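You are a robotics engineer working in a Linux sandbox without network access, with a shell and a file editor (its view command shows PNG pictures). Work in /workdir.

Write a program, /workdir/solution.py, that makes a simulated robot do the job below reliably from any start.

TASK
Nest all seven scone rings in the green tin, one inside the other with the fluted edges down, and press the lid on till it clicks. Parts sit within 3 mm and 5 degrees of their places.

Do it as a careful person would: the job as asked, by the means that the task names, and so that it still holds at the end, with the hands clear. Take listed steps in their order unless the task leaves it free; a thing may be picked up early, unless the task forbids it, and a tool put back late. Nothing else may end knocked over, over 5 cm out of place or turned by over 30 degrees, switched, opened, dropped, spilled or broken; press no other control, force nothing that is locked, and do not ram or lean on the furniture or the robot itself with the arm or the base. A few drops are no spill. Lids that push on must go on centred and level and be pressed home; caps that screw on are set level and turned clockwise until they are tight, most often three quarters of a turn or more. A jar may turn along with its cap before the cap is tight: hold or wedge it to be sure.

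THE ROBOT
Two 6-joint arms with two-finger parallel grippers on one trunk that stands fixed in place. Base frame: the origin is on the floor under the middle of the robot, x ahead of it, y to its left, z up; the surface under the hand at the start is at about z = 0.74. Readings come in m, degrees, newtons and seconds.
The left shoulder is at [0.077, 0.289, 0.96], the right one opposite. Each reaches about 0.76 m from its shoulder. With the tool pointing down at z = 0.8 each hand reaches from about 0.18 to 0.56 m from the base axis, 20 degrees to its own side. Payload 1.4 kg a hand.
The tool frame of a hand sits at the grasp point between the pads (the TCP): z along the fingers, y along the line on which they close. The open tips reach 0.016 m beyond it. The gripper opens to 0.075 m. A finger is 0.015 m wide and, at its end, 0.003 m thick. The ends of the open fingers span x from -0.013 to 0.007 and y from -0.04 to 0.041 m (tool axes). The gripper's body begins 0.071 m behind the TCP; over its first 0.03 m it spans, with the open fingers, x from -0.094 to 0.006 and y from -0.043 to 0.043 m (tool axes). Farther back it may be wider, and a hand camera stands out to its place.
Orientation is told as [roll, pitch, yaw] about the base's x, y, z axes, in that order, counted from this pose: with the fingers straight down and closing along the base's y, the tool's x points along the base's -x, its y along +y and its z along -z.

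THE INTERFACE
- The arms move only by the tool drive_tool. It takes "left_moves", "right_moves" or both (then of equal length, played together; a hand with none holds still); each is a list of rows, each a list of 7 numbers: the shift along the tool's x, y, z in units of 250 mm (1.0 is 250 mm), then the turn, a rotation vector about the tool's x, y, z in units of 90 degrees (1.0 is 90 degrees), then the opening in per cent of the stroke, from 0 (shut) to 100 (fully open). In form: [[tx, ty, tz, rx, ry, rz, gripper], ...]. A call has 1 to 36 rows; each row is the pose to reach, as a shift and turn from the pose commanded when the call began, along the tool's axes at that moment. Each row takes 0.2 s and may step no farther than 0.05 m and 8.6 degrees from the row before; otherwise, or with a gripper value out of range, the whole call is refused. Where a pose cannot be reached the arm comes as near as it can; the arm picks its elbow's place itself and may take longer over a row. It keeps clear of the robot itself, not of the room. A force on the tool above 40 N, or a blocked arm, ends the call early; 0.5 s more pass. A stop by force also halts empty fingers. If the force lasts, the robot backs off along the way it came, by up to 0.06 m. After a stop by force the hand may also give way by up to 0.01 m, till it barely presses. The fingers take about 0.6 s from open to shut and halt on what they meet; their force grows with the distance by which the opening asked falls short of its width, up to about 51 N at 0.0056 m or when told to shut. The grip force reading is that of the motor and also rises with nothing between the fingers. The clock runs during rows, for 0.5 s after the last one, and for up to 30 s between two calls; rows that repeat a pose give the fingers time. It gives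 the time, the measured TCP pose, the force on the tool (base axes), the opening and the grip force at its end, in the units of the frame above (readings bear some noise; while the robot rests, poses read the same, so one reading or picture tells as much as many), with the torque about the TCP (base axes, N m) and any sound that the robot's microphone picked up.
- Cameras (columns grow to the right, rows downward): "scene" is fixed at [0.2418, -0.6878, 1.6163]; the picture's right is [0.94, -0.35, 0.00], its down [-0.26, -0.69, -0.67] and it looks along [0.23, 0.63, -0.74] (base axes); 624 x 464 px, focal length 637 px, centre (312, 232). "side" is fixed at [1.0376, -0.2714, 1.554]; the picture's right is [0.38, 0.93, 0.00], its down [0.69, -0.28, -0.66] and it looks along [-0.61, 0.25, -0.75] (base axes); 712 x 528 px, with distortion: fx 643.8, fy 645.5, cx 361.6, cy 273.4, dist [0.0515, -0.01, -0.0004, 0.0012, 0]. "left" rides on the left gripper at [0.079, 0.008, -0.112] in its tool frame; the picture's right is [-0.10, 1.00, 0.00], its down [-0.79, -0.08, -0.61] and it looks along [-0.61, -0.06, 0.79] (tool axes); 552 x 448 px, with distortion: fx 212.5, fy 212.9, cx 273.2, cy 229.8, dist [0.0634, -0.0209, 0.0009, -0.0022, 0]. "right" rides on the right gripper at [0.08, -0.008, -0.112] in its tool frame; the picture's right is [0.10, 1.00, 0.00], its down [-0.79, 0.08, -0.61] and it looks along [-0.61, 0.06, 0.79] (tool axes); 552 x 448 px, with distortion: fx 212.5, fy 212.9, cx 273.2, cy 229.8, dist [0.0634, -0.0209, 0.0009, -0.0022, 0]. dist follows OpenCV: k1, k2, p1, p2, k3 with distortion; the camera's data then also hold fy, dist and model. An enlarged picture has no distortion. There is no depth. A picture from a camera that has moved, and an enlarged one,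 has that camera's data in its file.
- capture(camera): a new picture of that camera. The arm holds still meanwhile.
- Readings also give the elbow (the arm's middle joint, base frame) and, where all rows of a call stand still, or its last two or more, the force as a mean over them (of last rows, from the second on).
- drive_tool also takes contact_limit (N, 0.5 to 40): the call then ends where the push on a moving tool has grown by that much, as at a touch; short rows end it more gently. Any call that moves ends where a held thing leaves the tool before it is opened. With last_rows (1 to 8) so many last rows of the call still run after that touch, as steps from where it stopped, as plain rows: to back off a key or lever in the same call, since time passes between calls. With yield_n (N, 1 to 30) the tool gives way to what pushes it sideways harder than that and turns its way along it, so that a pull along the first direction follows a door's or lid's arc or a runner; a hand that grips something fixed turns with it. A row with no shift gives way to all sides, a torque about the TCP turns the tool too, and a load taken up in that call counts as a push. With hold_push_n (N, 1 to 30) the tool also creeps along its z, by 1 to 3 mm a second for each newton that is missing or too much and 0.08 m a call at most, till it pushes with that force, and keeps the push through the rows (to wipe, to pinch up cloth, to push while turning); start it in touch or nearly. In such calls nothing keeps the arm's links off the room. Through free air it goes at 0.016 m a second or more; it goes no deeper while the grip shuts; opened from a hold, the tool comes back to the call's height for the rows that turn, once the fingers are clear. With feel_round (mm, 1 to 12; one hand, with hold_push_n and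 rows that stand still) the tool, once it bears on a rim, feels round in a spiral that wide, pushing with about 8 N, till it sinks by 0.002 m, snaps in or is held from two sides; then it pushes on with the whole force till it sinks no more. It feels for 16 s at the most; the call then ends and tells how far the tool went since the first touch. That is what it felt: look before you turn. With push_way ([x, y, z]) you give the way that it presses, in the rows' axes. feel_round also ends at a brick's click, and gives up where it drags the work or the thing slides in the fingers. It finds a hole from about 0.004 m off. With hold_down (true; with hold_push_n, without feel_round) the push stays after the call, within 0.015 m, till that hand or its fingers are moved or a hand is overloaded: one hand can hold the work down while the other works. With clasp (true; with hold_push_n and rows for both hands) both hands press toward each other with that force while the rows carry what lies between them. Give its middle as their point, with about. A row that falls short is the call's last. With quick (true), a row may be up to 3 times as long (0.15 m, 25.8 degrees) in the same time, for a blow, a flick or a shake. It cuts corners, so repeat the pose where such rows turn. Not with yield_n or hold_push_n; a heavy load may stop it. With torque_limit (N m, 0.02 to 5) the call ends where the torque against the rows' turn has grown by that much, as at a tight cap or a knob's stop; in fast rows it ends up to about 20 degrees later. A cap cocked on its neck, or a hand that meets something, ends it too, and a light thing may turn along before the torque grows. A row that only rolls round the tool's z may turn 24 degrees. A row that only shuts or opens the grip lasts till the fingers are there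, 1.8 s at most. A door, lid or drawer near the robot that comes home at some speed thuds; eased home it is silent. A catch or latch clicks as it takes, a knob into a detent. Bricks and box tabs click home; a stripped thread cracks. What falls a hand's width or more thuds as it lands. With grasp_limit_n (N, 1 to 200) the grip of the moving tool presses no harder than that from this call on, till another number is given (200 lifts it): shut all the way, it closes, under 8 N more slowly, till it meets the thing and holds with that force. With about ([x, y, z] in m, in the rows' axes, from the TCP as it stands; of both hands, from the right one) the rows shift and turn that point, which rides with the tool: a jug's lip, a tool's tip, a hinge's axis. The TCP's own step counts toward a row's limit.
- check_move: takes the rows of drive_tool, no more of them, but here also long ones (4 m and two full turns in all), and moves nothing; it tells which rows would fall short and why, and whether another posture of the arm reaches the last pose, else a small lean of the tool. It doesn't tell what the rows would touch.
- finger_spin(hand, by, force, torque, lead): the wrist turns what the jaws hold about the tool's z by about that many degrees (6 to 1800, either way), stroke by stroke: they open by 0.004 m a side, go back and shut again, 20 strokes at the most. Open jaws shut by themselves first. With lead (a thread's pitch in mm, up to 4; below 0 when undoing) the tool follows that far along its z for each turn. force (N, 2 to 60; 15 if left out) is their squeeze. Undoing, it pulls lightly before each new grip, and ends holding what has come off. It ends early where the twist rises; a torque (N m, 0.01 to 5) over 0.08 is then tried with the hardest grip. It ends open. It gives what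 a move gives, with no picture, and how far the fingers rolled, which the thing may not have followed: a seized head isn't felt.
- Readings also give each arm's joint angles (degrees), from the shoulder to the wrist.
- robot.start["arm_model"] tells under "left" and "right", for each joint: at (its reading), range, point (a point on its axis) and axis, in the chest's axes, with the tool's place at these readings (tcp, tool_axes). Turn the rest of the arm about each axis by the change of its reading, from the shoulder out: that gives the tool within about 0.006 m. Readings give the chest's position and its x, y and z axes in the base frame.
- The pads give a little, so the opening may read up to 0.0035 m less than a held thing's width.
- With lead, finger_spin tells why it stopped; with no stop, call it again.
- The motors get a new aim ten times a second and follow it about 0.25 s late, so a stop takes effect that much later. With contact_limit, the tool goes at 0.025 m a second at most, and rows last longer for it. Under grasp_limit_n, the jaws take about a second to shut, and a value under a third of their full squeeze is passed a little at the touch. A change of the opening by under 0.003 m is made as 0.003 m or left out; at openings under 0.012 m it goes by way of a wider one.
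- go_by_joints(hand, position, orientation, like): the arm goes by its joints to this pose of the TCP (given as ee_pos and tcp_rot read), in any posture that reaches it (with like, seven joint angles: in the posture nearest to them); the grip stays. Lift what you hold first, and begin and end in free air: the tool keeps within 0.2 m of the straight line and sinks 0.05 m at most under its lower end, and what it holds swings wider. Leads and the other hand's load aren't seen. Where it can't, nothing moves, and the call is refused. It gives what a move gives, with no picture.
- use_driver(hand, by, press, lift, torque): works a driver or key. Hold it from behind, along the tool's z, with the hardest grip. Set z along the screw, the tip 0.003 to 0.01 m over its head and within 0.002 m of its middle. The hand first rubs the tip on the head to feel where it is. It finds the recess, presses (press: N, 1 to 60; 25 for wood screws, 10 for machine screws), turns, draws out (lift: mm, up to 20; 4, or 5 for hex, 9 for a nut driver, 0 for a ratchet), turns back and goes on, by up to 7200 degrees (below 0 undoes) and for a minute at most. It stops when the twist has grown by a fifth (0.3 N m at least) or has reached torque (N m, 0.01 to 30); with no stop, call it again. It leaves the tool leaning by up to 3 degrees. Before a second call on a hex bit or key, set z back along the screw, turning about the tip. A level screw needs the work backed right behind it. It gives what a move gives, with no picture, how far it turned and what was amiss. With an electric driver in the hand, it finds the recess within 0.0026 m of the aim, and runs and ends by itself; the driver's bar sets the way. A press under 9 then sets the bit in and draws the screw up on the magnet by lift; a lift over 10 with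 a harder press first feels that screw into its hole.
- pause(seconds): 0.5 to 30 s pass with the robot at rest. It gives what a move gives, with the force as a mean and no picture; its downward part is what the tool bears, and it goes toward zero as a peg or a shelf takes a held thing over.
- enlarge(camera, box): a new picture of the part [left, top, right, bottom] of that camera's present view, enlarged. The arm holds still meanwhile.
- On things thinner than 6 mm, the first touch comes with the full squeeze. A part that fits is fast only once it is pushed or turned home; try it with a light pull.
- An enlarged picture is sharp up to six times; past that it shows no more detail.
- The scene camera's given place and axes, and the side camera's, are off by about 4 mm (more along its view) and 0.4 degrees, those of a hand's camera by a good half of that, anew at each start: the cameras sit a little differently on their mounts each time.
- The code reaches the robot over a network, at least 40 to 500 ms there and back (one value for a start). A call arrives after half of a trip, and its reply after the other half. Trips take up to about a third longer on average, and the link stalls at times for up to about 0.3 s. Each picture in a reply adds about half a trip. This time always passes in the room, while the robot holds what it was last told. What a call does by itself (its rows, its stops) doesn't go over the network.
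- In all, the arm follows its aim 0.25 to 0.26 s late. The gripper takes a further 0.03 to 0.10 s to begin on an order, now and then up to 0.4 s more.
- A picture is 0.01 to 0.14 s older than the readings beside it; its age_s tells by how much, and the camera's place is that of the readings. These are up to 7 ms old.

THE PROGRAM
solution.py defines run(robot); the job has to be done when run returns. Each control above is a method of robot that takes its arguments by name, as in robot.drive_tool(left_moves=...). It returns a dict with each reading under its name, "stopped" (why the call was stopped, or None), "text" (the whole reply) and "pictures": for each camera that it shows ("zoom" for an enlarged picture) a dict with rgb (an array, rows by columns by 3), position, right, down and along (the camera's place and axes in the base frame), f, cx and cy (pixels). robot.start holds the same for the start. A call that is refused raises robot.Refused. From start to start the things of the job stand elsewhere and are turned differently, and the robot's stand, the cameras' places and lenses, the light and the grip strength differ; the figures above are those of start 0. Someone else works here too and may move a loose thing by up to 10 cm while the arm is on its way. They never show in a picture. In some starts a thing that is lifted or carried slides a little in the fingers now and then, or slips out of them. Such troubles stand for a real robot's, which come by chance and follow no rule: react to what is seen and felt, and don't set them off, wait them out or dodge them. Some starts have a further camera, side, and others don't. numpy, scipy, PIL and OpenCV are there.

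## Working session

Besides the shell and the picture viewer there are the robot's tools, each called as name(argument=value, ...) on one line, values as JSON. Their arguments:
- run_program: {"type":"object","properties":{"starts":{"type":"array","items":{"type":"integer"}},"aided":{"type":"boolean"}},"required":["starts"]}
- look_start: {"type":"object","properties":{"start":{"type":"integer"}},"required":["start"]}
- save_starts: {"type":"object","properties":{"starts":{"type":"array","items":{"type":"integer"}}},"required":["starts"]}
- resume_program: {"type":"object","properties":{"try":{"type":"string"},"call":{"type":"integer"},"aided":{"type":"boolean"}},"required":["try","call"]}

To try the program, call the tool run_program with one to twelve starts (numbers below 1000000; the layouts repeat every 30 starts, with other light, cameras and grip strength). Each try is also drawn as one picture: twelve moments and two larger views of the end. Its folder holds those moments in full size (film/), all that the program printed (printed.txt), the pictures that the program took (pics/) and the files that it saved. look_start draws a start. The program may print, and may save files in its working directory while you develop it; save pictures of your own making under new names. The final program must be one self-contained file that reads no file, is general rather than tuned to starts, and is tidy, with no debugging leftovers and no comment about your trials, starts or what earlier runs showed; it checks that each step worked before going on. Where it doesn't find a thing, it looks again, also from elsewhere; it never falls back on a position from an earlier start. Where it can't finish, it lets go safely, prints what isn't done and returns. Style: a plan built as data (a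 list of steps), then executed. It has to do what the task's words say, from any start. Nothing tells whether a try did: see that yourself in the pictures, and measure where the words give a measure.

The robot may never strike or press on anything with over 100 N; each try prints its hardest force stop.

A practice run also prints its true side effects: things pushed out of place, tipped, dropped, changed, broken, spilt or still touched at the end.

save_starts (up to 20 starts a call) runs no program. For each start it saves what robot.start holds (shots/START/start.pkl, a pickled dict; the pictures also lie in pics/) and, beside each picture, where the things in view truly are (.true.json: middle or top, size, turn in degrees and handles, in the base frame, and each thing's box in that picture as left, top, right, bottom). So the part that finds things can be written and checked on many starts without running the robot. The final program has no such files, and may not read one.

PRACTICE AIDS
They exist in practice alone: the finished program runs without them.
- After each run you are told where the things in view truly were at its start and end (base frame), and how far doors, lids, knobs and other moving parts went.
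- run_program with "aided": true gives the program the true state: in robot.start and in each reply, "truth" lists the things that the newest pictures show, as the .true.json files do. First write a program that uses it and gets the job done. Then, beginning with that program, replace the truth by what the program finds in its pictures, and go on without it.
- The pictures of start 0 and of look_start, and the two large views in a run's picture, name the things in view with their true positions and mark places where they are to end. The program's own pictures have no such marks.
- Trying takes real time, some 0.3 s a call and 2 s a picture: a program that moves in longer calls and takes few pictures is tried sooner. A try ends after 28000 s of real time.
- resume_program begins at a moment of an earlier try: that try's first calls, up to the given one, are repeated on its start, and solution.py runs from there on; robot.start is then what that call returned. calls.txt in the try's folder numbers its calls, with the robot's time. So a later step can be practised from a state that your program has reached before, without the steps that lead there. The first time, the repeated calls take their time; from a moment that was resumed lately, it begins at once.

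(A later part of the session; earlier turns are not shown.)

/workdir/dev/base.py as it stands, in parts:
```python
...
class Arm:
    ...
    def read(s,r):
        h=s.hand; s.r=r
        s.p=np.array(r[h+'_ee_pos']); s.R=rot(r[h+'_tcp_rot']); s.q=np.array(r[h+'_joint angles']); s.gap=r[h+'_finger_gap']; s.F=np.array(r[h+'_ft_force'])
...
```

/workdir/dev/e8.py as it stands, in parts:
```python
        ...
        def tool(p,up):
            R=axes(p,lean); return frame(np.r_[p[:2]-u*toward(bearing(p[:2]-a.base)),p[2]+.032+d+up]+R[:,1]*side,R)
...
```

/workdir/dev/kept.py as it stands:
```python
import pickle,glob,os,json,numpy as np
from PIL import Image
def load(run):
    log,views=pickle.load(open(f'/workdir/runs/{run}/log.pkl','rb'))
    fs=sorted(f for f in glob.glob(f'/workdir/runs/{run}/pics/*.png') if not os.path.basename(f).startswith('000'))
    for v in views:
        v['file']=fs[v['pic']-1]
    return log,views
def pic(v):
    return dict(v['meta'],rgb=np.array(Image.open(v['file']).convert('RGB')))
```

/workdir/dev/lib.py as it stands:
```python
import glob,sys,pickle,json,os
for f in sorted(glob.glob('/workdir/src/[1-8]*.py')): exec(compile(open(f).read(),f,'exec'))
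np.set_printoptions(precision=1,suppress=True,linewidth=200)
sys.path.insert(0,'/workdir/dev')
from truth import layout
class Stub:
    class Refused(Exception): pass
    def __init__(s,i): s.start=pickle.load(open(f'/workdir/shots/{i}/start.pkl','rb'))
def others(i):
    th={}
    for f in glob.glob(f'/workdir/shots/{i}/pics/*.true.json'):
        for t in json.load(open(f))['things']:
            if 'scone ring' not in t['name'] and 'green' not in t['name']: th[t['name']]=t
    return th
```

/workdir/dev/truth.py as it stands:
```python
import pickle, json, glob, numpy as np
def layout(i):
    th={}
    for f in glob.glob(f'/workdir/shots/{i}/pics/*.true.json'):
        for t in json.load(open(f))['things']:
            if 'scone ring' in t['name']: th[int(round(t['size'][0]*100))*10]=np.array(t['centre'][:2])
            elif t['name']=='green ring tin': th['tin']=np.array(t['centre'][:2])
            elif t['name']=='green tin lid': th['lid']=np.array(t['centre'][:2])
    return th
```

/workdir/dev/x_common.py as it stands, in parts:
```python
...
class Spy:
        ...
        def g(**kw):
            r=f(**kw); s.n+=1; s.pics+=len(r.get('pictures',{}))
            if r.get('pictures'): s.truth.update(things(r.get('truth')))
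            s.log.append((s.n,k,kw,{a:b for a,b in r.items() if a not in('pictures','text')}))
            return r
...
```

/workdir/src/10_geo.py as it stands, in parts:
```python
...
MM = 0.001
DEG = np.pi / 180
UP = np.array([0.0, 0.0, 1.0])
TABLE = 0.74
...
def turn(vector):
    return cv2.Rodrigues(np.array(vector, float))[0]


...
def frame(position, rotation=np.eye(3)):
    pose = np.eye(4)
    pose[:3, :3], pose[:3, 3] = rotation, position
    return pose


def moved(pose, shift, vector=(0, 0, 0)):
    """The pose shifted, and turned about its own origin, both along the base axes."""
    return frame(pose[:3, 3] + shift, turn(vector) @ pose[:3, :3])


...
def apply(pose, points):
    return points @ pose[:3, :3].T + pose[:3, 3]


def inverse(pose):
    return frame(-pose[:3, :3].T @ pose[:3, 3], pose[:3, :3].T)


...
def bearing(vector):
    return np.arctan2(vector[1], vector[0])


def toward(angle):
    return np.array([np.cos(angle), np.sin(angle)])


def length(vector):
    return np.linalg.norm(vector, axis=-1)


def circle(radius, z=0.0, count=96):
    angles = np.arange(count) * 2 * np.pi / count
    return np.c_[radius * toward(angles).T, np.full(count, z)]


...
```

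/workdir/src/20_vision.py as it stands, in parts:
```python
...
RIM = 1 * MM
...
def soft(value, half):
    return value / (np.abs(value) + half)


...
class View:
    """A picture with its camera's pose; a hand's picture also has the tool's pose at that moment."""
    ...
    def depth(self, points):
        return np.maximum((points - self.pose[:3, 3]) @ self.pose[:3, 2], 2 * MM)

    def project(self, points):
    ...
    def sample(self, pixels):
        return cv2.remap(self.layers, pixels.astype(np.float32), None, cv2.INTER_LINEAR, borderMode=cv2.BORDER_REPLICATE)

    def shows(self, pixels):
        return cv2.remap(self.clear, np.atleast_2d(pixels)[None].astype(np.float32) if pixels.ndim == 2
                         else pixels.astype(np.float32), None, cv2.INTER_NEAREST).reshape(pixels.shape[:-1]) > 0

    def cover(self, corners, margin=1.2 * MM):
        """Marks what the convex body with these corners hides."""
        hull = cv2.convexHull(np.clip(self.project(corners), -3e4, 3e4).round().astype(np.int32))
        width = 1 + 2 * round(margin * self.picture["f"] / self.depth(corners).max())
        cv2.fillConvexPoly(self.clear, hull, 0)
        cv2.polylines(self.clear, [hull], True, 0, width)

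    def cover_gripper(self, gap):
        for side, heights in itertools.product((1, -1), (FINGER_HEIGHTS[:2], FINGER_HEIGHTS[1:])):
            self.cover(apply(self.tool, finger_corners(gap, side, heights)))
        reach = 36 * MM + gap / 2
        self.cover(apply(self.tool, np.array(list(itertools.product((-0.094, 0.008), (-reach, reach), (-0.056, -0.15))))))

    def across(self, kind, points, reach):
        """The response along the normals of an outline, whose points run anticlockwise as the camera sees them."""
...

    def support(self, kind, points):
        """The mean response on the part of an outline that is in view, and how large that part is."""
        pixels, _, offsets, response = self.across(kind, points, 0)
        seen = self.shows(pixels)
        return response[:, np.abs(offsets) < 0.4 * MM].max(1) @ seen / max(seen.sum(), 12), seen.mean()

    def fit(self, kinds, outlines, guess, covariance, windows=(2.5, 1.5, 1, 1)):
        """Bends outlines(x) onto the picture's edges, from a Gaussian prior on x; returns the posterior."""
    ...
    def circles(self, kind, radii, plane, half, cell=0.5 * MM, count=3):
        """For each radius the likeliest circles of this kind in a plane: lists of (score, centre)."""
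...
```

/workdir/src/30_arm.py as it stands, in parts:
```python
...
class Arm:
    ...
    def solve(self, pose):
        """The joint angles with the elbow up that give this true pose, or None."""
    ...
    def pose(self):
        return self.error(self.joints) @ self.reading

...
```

View /workdir/tmp/m.png

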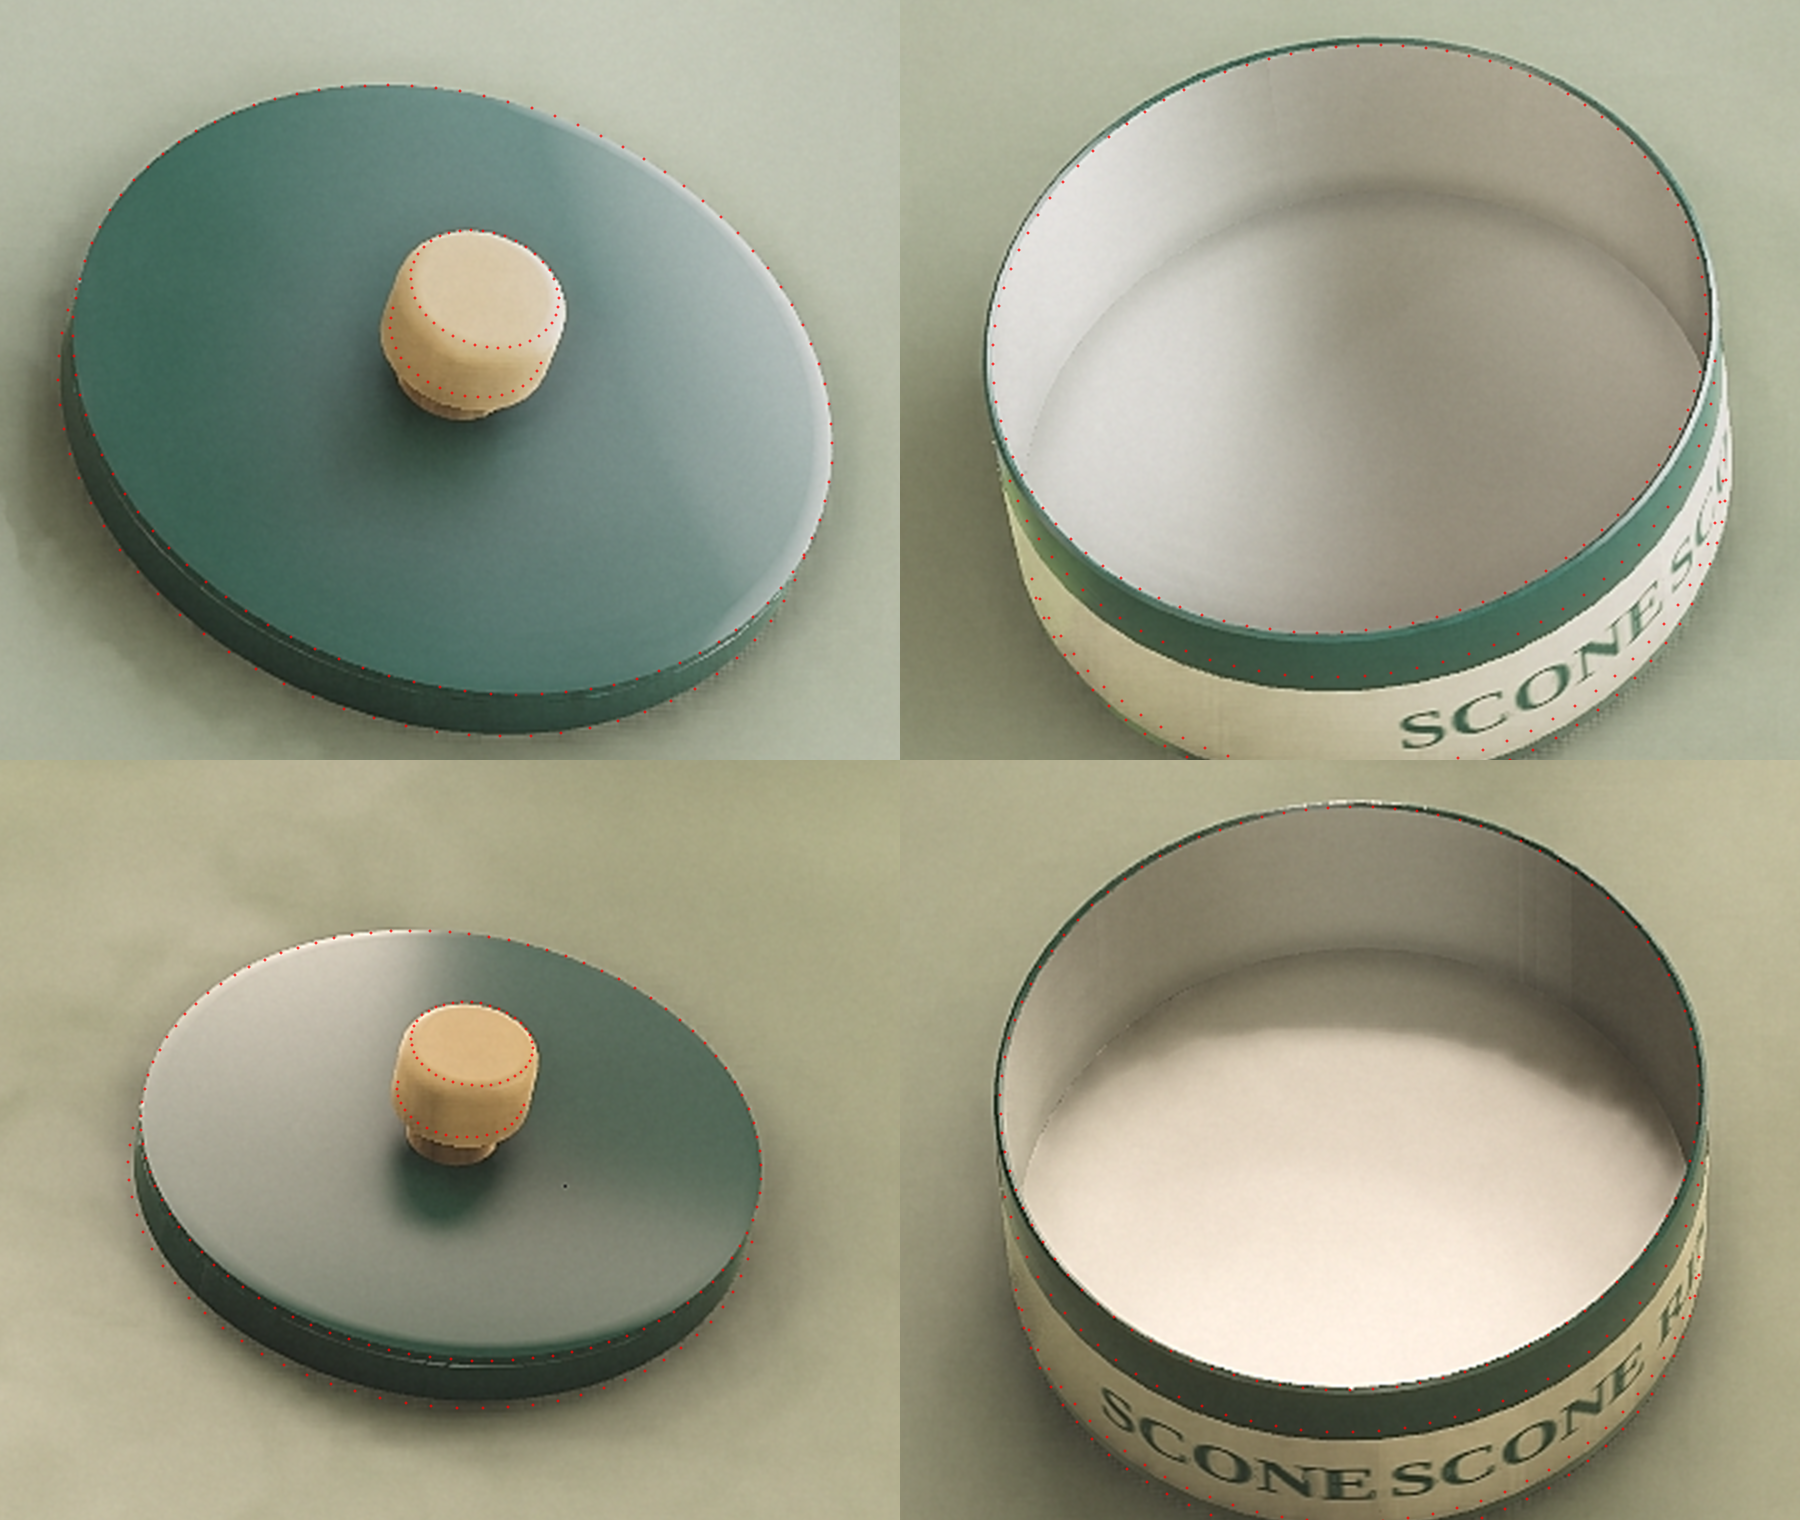

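```bash
cd /workdir
cat > dev/c2.py <<'E'
# calibrate the tin's wall edges against its rim
from lib import *
from kept import *
np.set_printoptions(precision=2,suppress=True,linewidth=200)
ims=[]
for run in ['014_start28','014_start9','014_start5','014_start2']:
    log,views=load(run)
    for v in views:
        if v.get('tag')!='after': continue
        T=np.array(v['truth']['tin']['centre'])
        view=View(pic(v),v['pose'],v['tool']); view.cover_gripper(v['gap'])
        rs=.0498*(1+np.arange(-4,5)*.015); cs=view.circles('tin',rs,frame([*T[:2],.78]),.02)
        i=np.argmax([c[0][0] for c in cs]); eye=view.pose[:3,3]; c=eye+(cs[i][0][1]-eye)*.0498/rs[i]
        P=lambda x: frame(c+x[:3],turn([x[3],x[4],0]))
        x,cov=view.fit(['tin'],lambda x:[apply(P(x),circle(.0498))],np.zeros(5),np.diag([.004]*3+[1*DEG]*2)**2,(2,1.5,1,1,.7))
        F=P(x); b=bearing((eye-c)[:2]); arc=lambda r,z: apply(F,np.c_[r*toward(b+np.linspace(-45,45,40)*DEG).T,np.full(40,z)])
        zs=np.arange(-.046,-.004,.0002); pr=np.array([view.sample(view.project(arc(.051,z))[None])[0].mean(0) for z in zs]); g=np.gradient(ndimage.gaussian_filter1d(pr[:,0],2))
        up=zs>-.02
        print(run,v['k'],'elev',round(np.arctan2((eye-c)[2],length((eye-c)[:2]))/DEG),'tilt',x[3:]/DEG,'sup %.2f'%view.support('tin',apply(F,circle(.0498)))[0],'band %.1f'%(zs[up][g[up].argmin()]*1000+39.8),'foot %.1f'%(zs[~up][g[~up].argmax()]*1000+39.8),view.shows(view.project(arc(.051,-.04))).mean())
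E
cd dev; python3 c2.py
```

```text
014_start28 90 elev 45 tilt [0.19 0.44] sup 0.55 band 27.6 foot 3.4 1.0
014_start28 80 elev 56 tilt [0.12 0.5 ] sup 0.53 band 27.8 foot 3.2 1.0
014_start28 70 elev 57 tilt [0.28 0.64] sup 0.53 band 27.8 foot 3.6 1.0
014_start28 60 elev 59 tilt [0.35 0.49] sup 0.51 band 27.0 foot 2.8 1.0
014_start28 50 elev 36 tilt [0.24 0.31] sup 0.52 band 27.6 foot 3.6 1.0
014_start28 40 elev 59 tilt [0.35 0.48] sup 0.51 band 27.0 foot 2.6 1.0
014_start28 30 elev 59 tilt [0.4  0.47] sup 0.51 band 27.2 foot 2.8 1.0
014_start9 90 elev 34 tilt [ 0.55 -0.31] sup 0.40 band 26.8 foot 19.0 1.0
014_start9 60 elev 34 tilt [ 0.96 -0.22] sup 0.43 band 27.0 foot 2.6 1.0
014_start9 50 elev 36 tilt [ 0.47 -0.02] sup 0.41 band 26.8 foot 2.8 1.0
014_start9 40 elev 49 tilt [-0.2   0.43] sup 0.59 band 27.2 foot 3.2 1.0
014_start9 30 elev 42 tilt [-0.37  0.42] sup 0.59 band 27.2 foot 3.4 1.0
014_start5 90 elev 55 tilt [ 0.19 -0.14] sup 0.53 band 29.2 foot 5.0 1.0
014_start2 90 elev 38 tilt [0.84 0.01] sup 0.44 band 27.2 foot 19.2 1.0
```

```bash
cd /workdir; cat > src/25_parts.py <<'E'
# ---------------------------------------------------------------------------------------------------------- parts

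TIN_FLOOR = 4 * MM
LABEL_TOP, LABEL_BOTTOM = 27.3 * MM, 3 * MM
KNOB_RADIUS = 11.5 * MM
LID_SHUT = 31.5 * MM
ENOUGH_SUPPORT = {"ring": 0.42, "tin": 0.25, "lid": 0.22}


@dataclass(eq=False)
class Part:
    """A round thing. Its frame sits in the middle of its foot; rim is the radius and the height of its top edge."""
    name: str
    kind: str
    radius: float
    height: float
    rim: tuple
    place: np.ndarray = None

    @property
    def foot(self):
        return frame(np.r_[self.place, TABLE])

    @property
    def bounds(self):
        return np.vstack([circle(self.radius + 0.012, z, 12) for z in (0, self.height)])

    def edges(self, eye):
        """The kinds and the points of the outlines that an eye sees, all in the part's frame."""
        near = bearing(eye)
        if self.kind == "ring":
            return [("ring", circle(*self.rim))]
        side = np.arccos(min(self.radius / length(eye[:2]), 0.9))
        if self.kind == "lid":
            return [("lid", arc(*self.rim, near + side, near - side + 2 * np.pi)),
                    ("lid", arc(self.rim[0], 0, near - side, near + side))]
        return [("tin", circle(*self.rim))] + [(kind, arc(self.radius, z, near - 0.85 * side, near + 0.85 * side))
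                                               for kind, z in (("lid", LABEL_TOP), ("tin", LABEL_BOTTOM))]

    def hide(self, view, pose):
        """Marks what the part hides in a view."""
        top, bottom = (apply(pose, circle(self.radius, z, 24)) for z in (self.rim[1], 0))
        if self.kind == "lid":
            view.cover(np.vstack([top, bottom]), 2 * MM)
        else:
            for index in range(24):
                view.cover(np.vstack([top[[index - 1, index]], bottom[[index - 1, index]]]), 2 * MM)


def scone_ring(diameter):
    radius, height = diameter * MM / 2, 32 * MM
    return Part(f"the {diameter} mm ring", "ring", radius, height, (radius - RIM, height - RIM))


@dataclass
class Sighting:
    """Where a part's foot is, how well the picture bears that out, and where the rings inside it stand."""
    pose: np.ndarray
    support: float
    inside: dict

    @property
    def point(self):
        return self.pose[:3, 3]


def refine(view, part, guess, spread=4 * MM, tilt=0.8 * DEG, inside=None, windows=(2.5, 1.5, 1, 0.7)):
    """Fits a part's outlines to a view. `inside` gives rings in it with their offsets and how sure those are."""
    inside = inside or {}
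    eye = apply(inverse(guess), view.pose[:3, 3])
    edges = part.edges(eye)
    own = len(edges)
    for ring, (offset, _) in inside.items():
        rim = arc(*ring.rim, bearing(eye), bearing(eye) + 2 * np.pi) + apply(inverse(guess), guess[:3, 3] + np.r_[offset, TIN_FLOOR])
        crossing = rim + (eye - rim) * (part.height - rim[0, 2]) / (eye[2] - rim[0, 2])
        edges.append(("ring", rim[length(crossing[:, :2]) < part.rim[0] - RIM]))
    pivot = frame(UP * part.rim[1])

    def pose(x):
        return moved(guess @ pivot, x[:3], [x[3], x[4], 0]) @ inverse(pivot)

    def outlines(x):
        body = pose(x)
        shifts = np.vstack([np.zeros((own, 2)), x[5:].reshape(-1, 2)])
        return [apply(body, points) + np.r_[shift, 0] for (_, points), shift in zip(edges, shifts)]

    kinds = [kind for kind, _ in edges]
    spreads = np.r_[np.broadcast_to(spread, 3), tilt, tilt, np.repeat([doubt for _, doubt in inside.values()], 2)]
    x, _ = view.fit(kinds, outlines, np.zeros(len(spreads)), np.diag(spreads ** 2), windows)
    responses = [view.responses(kind, points) for kind, points in zip(kinds, outlines(x))]
    return Sighting(pose(x), mean_support(np.concatenate(responses[:own]), 30),
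                    {ring: (offset + shift, mean_support(seen, 12)) for (ring, (offset, _)), shift, seen
                     in zip(inside.items(), x[5:].reshape(-1, 2), responses[own:])})


def mean_support(responses, least):
    return float(responses.sum() / max(len(responses), least))


def sight(view, part, guess, reach, rise=8 * MM, tilt=0.8 * DEG):
    """The best fit of a part within `reach` sideways and `rise` up or down from a guess."""
    eye = view.pose[:3, 3]
    plane = guess @ frame(UP * part.rim[1])
    share = rise / abs((eye - plane[:3, 3]) @ plane[:3, 2])
    scales = 1 + np.linspace(-share, share, 1 + 2 * round(share * part.rim[0] / (0.8 * MM))) * (share * part.rim[0] > 0.4 * MM)
    found = view.circles(part.kind, part.rim[0] * scales, plane, reach, 0.5 * MM if reach < 0.04 else MM, 2)
    likeliest = sorted([(score, eye + (centre - eye) / scale) for scale, circles in zip(scales, found) for score, centre in circles],
                       key=lambda candidate: -candidate[0])[:3]
    guesses = [guess] + [moved(guess, centre - plane[:3, 3]) for _, centre in likeliest]
    return max((refine(view, part, start, [4 * MM, 4 * MM, rise / 2], tilt) for start in guesses), key=lambda fit: fit.support)


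E
python3 - <<'E'
import re
p='/workdir/src/10_geo.py'; s=open(p).read()
s=s.replace('''def circle(radius, z=0.0, count=96):
    angles = np.arange(count) * 2 * np.pi / count
    return np.c_[radius * toward(angles).T, np.full(count, z)]
''','''def arc(radius, z, start, end, count=96):
    """Points on a level arc, as dense as `count` points round a whole circle."""
    angles = np.linspace(start, end, max(round((end - start) * count / (2 * np.pi)), 4), endpoint=False)
    return np.c_[radius * toward(angles).T, np.full(len(angles), z)]


def circle(radius, z=0.0, count=96):
    return arc(radius, z, 0, 2 * np.pi, count)
''')
open(p,'w').write(s)
p='/workdir/src/20_vision.py'; s=open(p).read()
s=s.replace('''    def support(self, kind, points):
        """The mean response on the part of an outline that is in view, and how large that part is."""
        pixels, _, offsets, response = self.across(kind, points, 0)
        seen = self.shows(pixels)
        return response[:, np.abs(offsets) < 0.4 * MM].max(1) @ seen / max(seen.sum(), 12), seen.mean()
''','''    def responses(self, kind, points):
        """The responses right on an outline, at those of its points that are in view."""
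        pixels, _, offsets, response = self.across(kind, points, 0)
        return response[:, np.abs(offsets) < 0.4 * MM].max(1)[self.shows(pixels)]
''')
open(p,'w').write(s)
E
cat > dev/c3.py <<'E'
# relative accuracy: held ring against the nest
from lib import *
from kept import *
import time
D=float(sys.argv[1])*MM
TIN=Part('tin','tin',.051,.04,(.0498,.0398)); RG={k:scone_ring(k) for k in range(30,100,10)}
for r in RG.values(): r.rim=(r.rim[0]+D,r.rim[1])
E=[]
for run in ['014_start28','014_start9','014_start5','014_start2']:
    log,views=load(run); hold=None
    for v in views:
        th=v['truth']; k=v['k']; T=np.array(th['tin']['centre']); c=np.array(th[k]['centre']); ring=RG[k]
        if v['tag'] not in('held','hover','entry','low','after'): continue
        view=View(pic(v),v['pose'],v['tool']); view.cover_gripper(v['gap']); t=time.time()
        if v['tag']=='held':
            s=sight(view,ring,frame(c-UP*.016),.015,tilt=3*DEG); hold=inverse(view.tool)@s.pose; continue
        if length((c-T)[:2])>.02: continue
        ins={RG[j]:((np.array(th[j]['centre'])-T)[:2],.001) for j in RG if j>=k+(v['tag']!='after') and length(np.array(th[j]['centre'])-T)<.008}
        if v['tag']!='after':
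            h=refine(view,ring,view.tool@hold,.001,1*DEG,windows=(1.5,1,.7)); ring.hide(view,h.pose)
        n0=sight(view,TIN,frame(T-UP*.02),.015); n=refine(view,TIN,n0.pose,.002,inside=ins,windows=(1.5,1,.7))
        if v['tag']=='after': m=np.r_[n.inside[ring][0],0]; sup=n.inside[ring][1]; tl=0
        else:
            L=np.eye(3); m=apply(h.pose,UP*.016)-apply(n.pose,UP*.02); m=turn(np.cross(n.pose[:3,2],UP))@m; sup=h.support; tl=np.arccos(h.pose[:3,2]@n.pose[:3,2])/DEG
        e=m-(c-T); b=toward(bearing(T-view.pose[:3,3])); e=np.array([e[:2]@b,e[:2]@[-b[1],b[0]],e[2]])*1000
        E.append((k,v['tag'],*e))
        if len(sys.argv)>2: print(run[4:],k,'%5s'%v['tag'],e,'tilt %.1f/%d'%(tl,th[k]['tilt']),'sup %.2f %.2f'%(sup,n.support),'tin shift',(n.point-n0.point)*1000,'%.1fs'%(time.time()-t))
for k in RG:
    for tags in(('hover','entry','low'),('after',)):
        e=np.array([x[2:] for x in E if x[0]==k and x[1] in tags]); print(k,len(e),e.mean(0),e.std(0),end='   ')
    print()
E
cd dev; python3 c3.py 0 v | awk 'NR%2==1 || NR>54'; python3 c3.py 0.15
```

```text
start28 90 hover [-2.2  0.7  0.8] tilt 2.6/2 sup 0.57 0.58 tin shift [-0.  0.  0.] 0.2s
start28 90   low [-1.5  0.2  0.5] tilt 2.3/2 sup 0.66 0.52 tin shift [ 0.1  0.1 -0.3] 0.2s
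start28 80 hover [ 0.6  0.1 -0.3] tilt 2.2/4 sup 0.43 0.50 tin shift [-0.1  0.1  0.1] 0.2s
start28 80   low [ 0.6 -0.2 -1.5] tilt 2.0/4 sup 0.60 0.53 tin shift [-0.1  0.1  0.1] 0.2s
start28 70 hover [-2.3  0.1  1.1] tilt 3.5/2 sup 0.56 0.50 tin shift [-0.   0.1  0.2] 0.2s
start28 70   low [-2.3 -0.5  2. ] tilt 2.9/2 sup 0.60 0.54 tin shift [-0.1  0.1  0.2] 0.1s
start28 60 hover [-2.1  0.8  1.9] tilt 2.7/1 sup 0.53 0.48 tin shift [-0.1 -0.1  0.7] 0.1s
start28 60   low [-1.9  0.1  2.3] tilt 2.2/0 sup 0.63 0.51 tin shift [-0.1 -0.   0.3] 0.2s
start28 50 hover [-5.9 -0.2  2.9] tilt 1.3/1 sup 0.40 0.53 tin shift [-0.1 -0.1  0.3] 0.2s
start28 50   low [-6.2  0.6  3.8] tilt 1.3/0 sup 0.60 0.54 tin shift [-0.2 -0.1  0.1] 0.2s
start28 40 hover [-1.8  1.1  0.4] tilt 2.3/0 sup 0.48 0.49 tin shift [-0.1 -0.1  0.6] 0.2s
start28 40   low [-1.4  0.8  1.2] tilt 2.4/0 sup 0.55 0.52 tin shift [-0.1 -0.1  0.6] 0.2s
start28 30 hover [ 4.4  0.  -6.1] tilt 4.2/0 sup 0.44 0.48 tin shift [-0.1 -0.1  0.8] 0.2s
start28 30   low [ 4.9 -0.2 -6.9] tilt 3.9/0 sup 0.51 0.51 tin shift [-0.1 -0.2  0.6] 0.2s
start9 90 hover [-1.3 -0.9  1.7] tilt 2.3/3 sup 0.59 0.41 tin shift [ 0.1  0.3 -0.2] 0.2s
start9 90   low [-2.2 -1.   1.7] tilt 3.1/3 sup 0.57 0.34 tin shift [0.  0.  0.1] 0.2s
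start9 80 hover [-0.5  0.1  1.3] tilt 3.5/3 sup 0.42 0.54 tin shift [0.  0.1 0.1] 0.1s
start9 60 entry [0.3 0.5 0.4] tilt 0.7/0 sup 0.68 0.41 tin shift [-0.3  0.1  0.6] 0.1s
start9 60 after [-0.6  0.1  0. ] tilt 0.0/0 sup 0.77 0.41 tin shift [-0.1 -0.1  0.3] 0.1s
start9 50 entry [ 1.4 -0.1  0.6] tilt 1.6/1 sup 0.64 0.43 tin shift [-0.3 -0.   0.8] 0.2s
start9 50 after [-0.9  0.1  0. ] tilt 0.0/0 sup 0.77 0.41 tin shift [-0.3 -0.1  0.7] 0.1s
start9 40 entry [ 2.1 -0.6 -3.1] tilt 3.0/2 sup 0.54 0.52 tin shift [-0.   0.1  0.2] 0.1s
start9 40 after [ 0.4 -0.3  0. ] tilt 0.0/0 sup 0.67 0.54 tin shift [ 0.  -0.   0.1] 0.1s
start9 30 entry [-0.   1.4  0.2] tilt 2.4/2 sup 0.56 0.55 tin shift [-0.   0.1  0.2] 0.1s
start9 30 after [ 0.1 -0.4  0. ] tilt 0.0/0 sup 0.73 0.56 tin shift [0.1 0.  0.2] 0.1s
start5 90 entry [-0.3  1.   0.4] tilt 0.6/1 sup 0.61 0.51 tin shift [-0.  0. -0.] 0.1s
start5 90 after [0.1 0.1 0. ] tilt 0.0/0 sup 0.61 0.49 tin shift [-0.  -0.2  0.3] 0.1s
start2 90 entry [-0.2  0.6  0. ] tilt 1.7/3 sup 0.67 0.47 tin shift [-0.   0.1 -0.1] 0.1s
start2 90   low [ 0.  -1.5  0.4] tilt 3.2/4 sup 0.46 0.43 tin shift [0.  0.1 0.1] 0.1s
start2 90 after [ 0.4 -0.3  0. ] tilt 0.0/0 sup 0.69 0.44 tin shift [ 0.  -0.3  0.7] 0.1s
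30 6 [ 2.1  0.5 -3.1] [2.5 0.7 3.4]   30 2 [ 0.2 -0.1  0. ] [0.1 0.3 0. ]   
40 6 [ 0.3 -0.  -1.1] [2.1 0.9 1.9]   40 2 [0.2 0.1 0. ] [0.2 0.3 0. ]   
50 6 [-2.5  0.3  1.6] [3.7 0.3 1.8]   50 2 [-0.6  0.2  0. ] [0.4 0.  0. ]   
60 6 [-1.1  0.6  1.2] [1.1 0.4 1.1]   60 2 [-0.7  0.1  0. ] [0. 0. 0.]   
70 3 [-2.1 -0.1  1.7] [0.3 0.3 0.4]   70 1 [-0.3  0.3  0. ] [0. 0. 0.]   
80 4 [ 0.3 -0.  -0.3] [0.5 0.1 1. ]   80 1 [0.2 0.1 0. ] [0. 0. 0.]   
90 12 [-0.9 -0.1  0.8] [0.9 0.8 0.7]   90 4 [-0.  0.  0.] [0.4 0.2 0. ]   
30 6 [ 2.6  0.5 -3.5] [2.5 0.7 3.5]   30 2 [ 0.4 -0.1  0. ] [0.1 0.2 0. ]   
40 6 [ 0.5 -0.  -1.2] [2.1 0.9 1.9]   40 2 [0.3 0.  0. ] [0.2 0.3 0. ]   
50 6 [-2.3  0.3  1.7] [3.9 0.4 1.8]   50 2 [-0.3  0.2  0. ] [0.3 0.1 0. ]   
60 6 [-0.9  0.6  1.3] [1.2 0.4 1.1]   60 2 [-0.4  0.1  0. ] [0.1 0.  0. ]   
70 3 [-1.1 -0.3  0.4] [0.3 0.3 0.3]   70 1 [-0.3  0.4  0. ] [0. 0. 0.]   
80 4 [ 0.6  0.  -0.5] [0.5 0.1 1.1]   80 1 [0.2 0.2 0. ] [0. 0. 0.]   
90 12 [-0.1 -0.   0.3] [1.1 0.8 0.7]   90 4 [ 0.2 -0.   0. ] [0.4 0.2 0. ]   
```

```bash
cd /workdir; cat > dev/c4.py <<'E'
# intrinsic accuracy of the held ring's range, and of the pre-grip range
from lib import *
from kept import *
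D=float(sys.argv[1])*MM
TIN=Part('tin','tin',.051,.04,(.0498,.0398)); RG={k:scone_ring(k) for k in range(30,100,10)}
for r in RG.values(): r.rim=(r.rim[0]+D,r.rim[1])
ims=[]
for run in ['014_start28','014_start9','014_start5','014_start2']:
    log,views=load(run); hold=None
    for v in views:
        th=v['truth']; k=v['k']; T=np.array(th['tin']['centre']); c=np.array(th[k]['centre']); ring=RG[k]
        view=View(pic(v),v['pose'],v['tool']); view.cover_gripper(v['gap']+(.004 if k<=60 and v['tag'] in('held','low') else 0))
        if v['tag']=='down':
            s=sight(view,ring,frame(c-UP*.016),.015); pre=apply(inverse(view.tool)@s.pose,UP*.031)
        if v['tag']=='held':
            s=sight(view,ring,frame(c-UP*.016),.015,tilt=2*DEG); hold=inverse(view.tool)@s.pose; held=apply(hold,UP*.031)
        if v['tag']!='low' or length((c-T)[:2])>.02: continue
        ins={RG[j]:((np.array(th[j]['centre'])-T)[:2],.001) for j in RG if j>k and length(np.array(th[j]['centre'])-T)<.008}
        h=refine(view,ring,view.tool@hold,.005,2*DEG,windows=(1.5,1,1,.7,.7)); ring.hide(view,h.pose)
        n0=sight(view,TIN,frame(T-UP*.02),.015); n=refine(view,TIN,n0.pose,.002,inside=ins,windows=(1.5,1,.7))
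        R=turn(np.cross(n.pose[:3,2],UP)); true=apply(inverse(view.tool),apply(n.pose,UP*.02)+R.T@(c-T)+h.pose[:3,2]*.015)
        low=apply(inverse(view.tool)@h.pose,UP*.031); ray=true-apply(inverse(view.tool),view.pose[:3,3]); ray/=length(ray)
        print(run[4:],k,'true',true*1000,'along ray: pre %.1f held %.1f low %.1f'%tuple((p-true)@ray*1000 for p in(pre,held,low)),'pre-true',(pre-true)*1000,'tilt %.1f/%d'%(np.arccos(h.pose[:3,2]@n.pose[:3,2])/DEG,th[k]['tilt']))
        if run=='014_start28' and k in(30,50):
            im=cv2.resize(view.picture['rgb'],None,fx=3,fy=3,interpolation=cv2.INTER_CUBIC)
            for u,w in (view.project(apply(h.pose,circle(*ring.rim)))+.5)*3-.5: cv2.circle(im,(round(u),round(w)),1,(255,0,0),-1)
            u,w=((view.project(apply(h.pose,UP*.031))+.5)*3).astype(int); ims.append(cv2.getRectSubPix(im,(760,560),(int(u),int(w))))
cv2.imwrite('/workdir/tmp/m.png',np.hstack(ims)[...,::-1])
E
cd dev; python3 c4.py 0.1
```

```text
start28 90 true [ -1.9 -43.6   6.4] along ray: pre 2.7 held -1.1 low -3.2 pre-true [-3.4  1.9  2. ] tilt 1.6/2
start28 80 true [ -0.2 -38.5  11.1] along ray: pre 3.3 held 0.6 low -0.4 pre-true [-0.8 -1.2  3.2] tilt 3.5/4
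start28 70 true [ -1.2 -33.4  11.8] along ray: pre 2.2 held -2.4 low -3.0 pre-true [-2.1 -0.3  1.2] tilt 2.1/2
start28 60 true [-5.   0.1 13.1] along ray: pre 0.3 held -2.0 low -1.9 pre-true [0.5 3.4 1. ] tilt 1.8/0
start28 50 true [-1.8 -0.  18.9] along ray: pre -4.9 held -5.0 low -2.2 pre-true [ 3.8 -0.9 -3.4] tilt 1.0/0
start28 40 true [-3.2 -0.4 13.1] along ray: pre 0.6 held -1.2 low -0.6 pre-true [-0.2  0.6  0.7] tilt 2.4/0
start28 30 true [-4.6 -0.6 12.6] along ray: pre 1.9 held -5.0 low -4.2 pre-true [-0.6  0.8  2. ] tilt 2.2/0
start9 90 true [-1.4 44.3 12.3] along ray: pre 0.3 held -3.4 low -1.5 pre-true [2.2 0.3 1.8] tilt 3.3/3
start9 60 true [ 0.7 -0.  13.2] along ray: pre 0.7 held -1.0 low -0.2 pre-true [-0.3  0.2  0.7] tilt 0.9/0
start9 50 true [ 0.1 -0.  16.6] along ray: pre -1.4 held -0.7 low 0.7 pre-true [ 2.   0.1 -0.4] tilt 1.3/2
start9 40 true [-0.1  1.  13.5] along ray: pre 1.5 held 4.7 low 0.0 pre-true [-0.3 -0.1  1.6] tilt 2.3/2
start9 30 true [ 1.   0.6 14.4] along ray: pre -0.2 held -1.4 low 1.2 pre-true [ 1.6 -2.2  0.7] tilt 1.3/1
start5 90 true [ 1.3 43.1 11.3] along ray: pre 2.1 held 0.2 low 0.3 pre-true [-2.4 -0.6  1.2] tilt 1.0/1
start2 90 true [-1.1 44.5  8.7] along ray: pre 0.7 held 1.3 low -0.8 pre-true [-0.3 -1.2  1.1] tilt 4.5/4
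```

View /workdir/tmp/m.png

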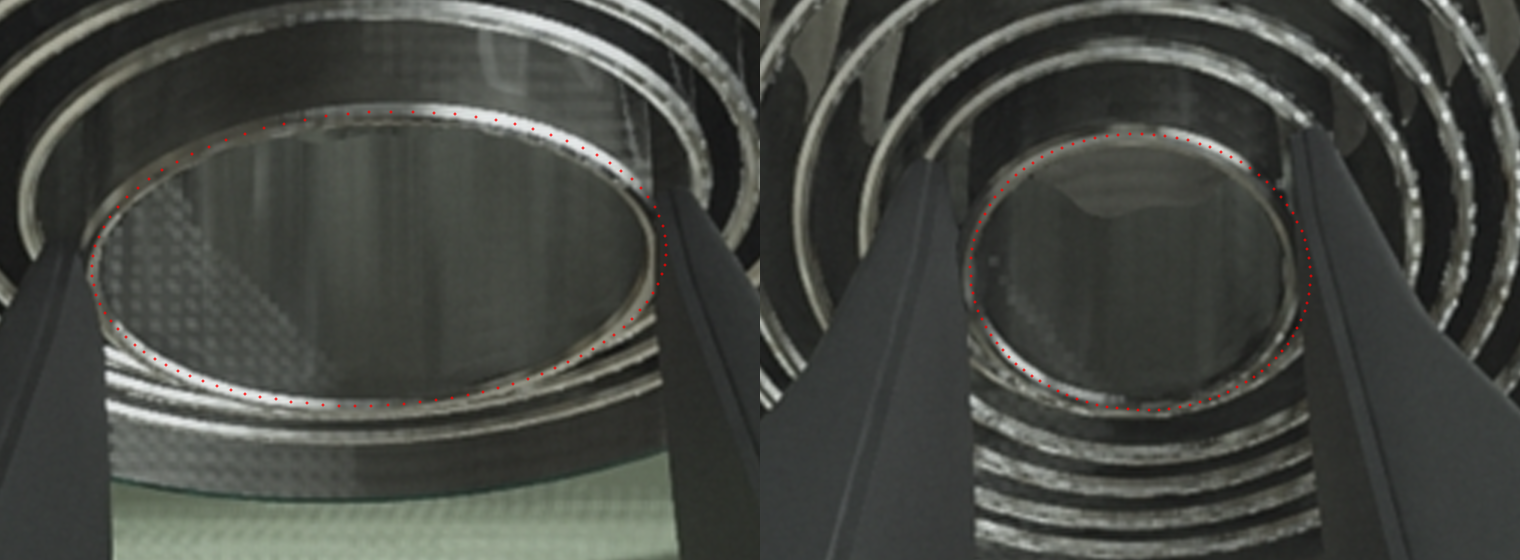

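```bash
cd /workdir; cat > dev/c5.py <<'E'
from lib import *
from kept import *
RG={k:scone_ring(k) for k in range(30,100,10)}
ims=[]
for run,k in [('014_start28',30),('014_start28',50),('014_start28',70),('014_start9',40)]:
    log,views=load(run); row=[]
    for v in views:
        if v['k']!=k or v['tag'] not in('above','down','held','low'): continue
        th=v['truth']; c=np.array(th[k]['centre']); ring=RG[k]
        view=View(pic(v),v['pose'],v['tool']); view.cover_gripper(v['gap']+(.003 if k<=60 and v['tag'] in('held','low') else 0))
        s=sight(view,ring,frame(c-UP*.016),.015,tilt=(2 if v['tag'] in('held','low') else .7)*DEG)
        b=bearing(view.pose[:3,3]-c); P=apply(s.pose,arc(*ring.rim,b,b+2*np.pi,400))
        px,nm,off,resp=view.across('ring',P,0); out=nm/length(nm)[:,None]**2
        o=np.arange(-4,4.01,.05)*MM; rays=px[:,None]+out[:,None]*o[:,None]
        im=cv2.remap(view.picture['rgb'],rays.astype(np.float32),None,cv2.INTER_CUBIC).transpose(1,0,2)[::-1].copy()
        im[80,::4]=(255,0,0); im[[60,100],::8]=(0,0,255); im[-6:,~view.shows(px)]=(255,0,255); im[:2]=255; im[:,:2]=255
        cv2.putText(im,'%d %s'%(k,v['tag']),(5,15),0,.5,(255,255,0)); row.append(im)
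    ims.append(np.hstack(row))
cv2.imwrite('/workdir/tmp/m.png',np.vstack(ims)[...,::-1])
E
cd dev; python3 c5.py
```

```text
(no output)
```

View /workdir/tmp/m.png

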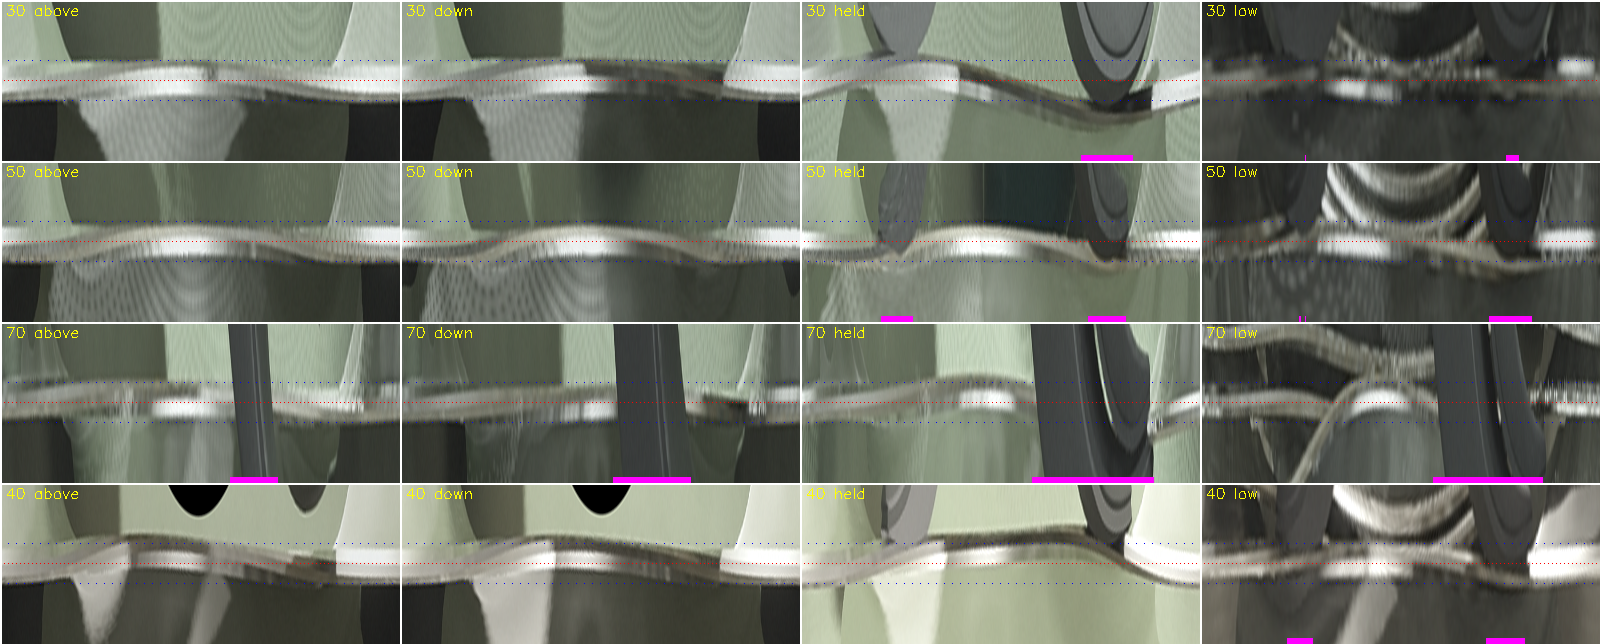

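```bash
cd /workdir; cat > dev/fine.py <<'E'
# prototype of a sharper bead fit
from lib import *
def polish(view,part,guess,spread,tilt,W=.75e-3,half=.1,blurpx=.6,count=160,sig=(.5,.4,.3,.2,.15),passes=3,dr=0,norm=0):
    st=.1e-3; off=np.arange(-30,31)*st; O=circle(part.rim[0]+dr,0,count); top=guess@frame(UP*part.rim[1])
    pose=lambda x: moved(top,x[:3],[x[3],x[4],0])
    prior=np.diag(1/np.r_[np.broadcast_to(spread,3),tilt,tilt]**2); x=np.zeros(5)
    for _ in range(passes):
        P=apply(pose(x),O); px=view.project(P); al=np.roll(px,-1,0)-np.roll(px,1,0); al/=length(al)[:,None]; out=np.c_[-al[:,1],al[:,0]]
        sc=view.picture['f']/view.depth(P)
        # exact size of a millimetre across the line of sight
        ray=P-view.pose[:3,3]; tan=np.roll(P,-1,0)-np.roll(P,1,0); n=np.cross(ray,tan); n/=length(n)[:,None]
        sc=np.abs(np.sum((view.project(P+n*1e-4)-px)*out,1))/1e-4
        rays=px[:,None]+out[:,None]*np.outer(sc,off)[...,None]
        pr=sum(view.sample(rays+k*al[:,None]) for k in(-2,-1,0,1,2))/5
        b=blurpx/np.median(sc)/st
        g=ndimage.gaussian_filter1d(pr,b,axis=1,order=1,mode='nearest')*b*2.5
        m=np.sqrt(g[...,0]**2+2*g[...,1]**2+2*g[...,2]**2); m=soft(m,half)
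        if norm: m=m-ndimage.gaussian_filter1d(m,norm,axis=1,mode='nearest')
        k=W/st; r=sum(ndimage.shift(m,(0,s*k),order=1,mode='nearest') for s in(1,-1))/2*view.shows(px)[:,None]
        rows=np.array([np.sum((view.project(apply(pose(x+1e-5*u),O))-px)*out,1)/sc/1e-5 for u in np.eye(5)]).T
        step=np.zeros(5); lik=np.exp(8*r)*view.shows(px)[:,None]+1e-9
        for s in np.repeat(np.array(sig)*1e-3,4):
            w=lik*np.exp(-.5*((off-(rows@step)[:,None])/s)**2); mu=(w@off)/w.sum(1); t=view.shows(px)/s**2*(s/.25e-3)**2
            info=rows.T@(rows*t[:,None])+prior; step=np.linalg.solve(info,rows.T@(t*mu)-prior@x)
        x+=step; sig=sig[1:]
    return pose(x)@frame(-UP*part.rim[1]),r[:,30].sum()/view.shows(px).sum()
E
sed -e 's/^from lib import \*/from fine import */' -e 's/^        b=bearing(view.pose/        s.pose,_=polish(view,ring,s.pose,.004,(2 if v["tag"] in("held","low") else .7)*DEG)\n        b=bearing(view.pose/' dev/c5.py > dev/c6.py; cd dev; python3 c6.py
```

```text
(no output)
```

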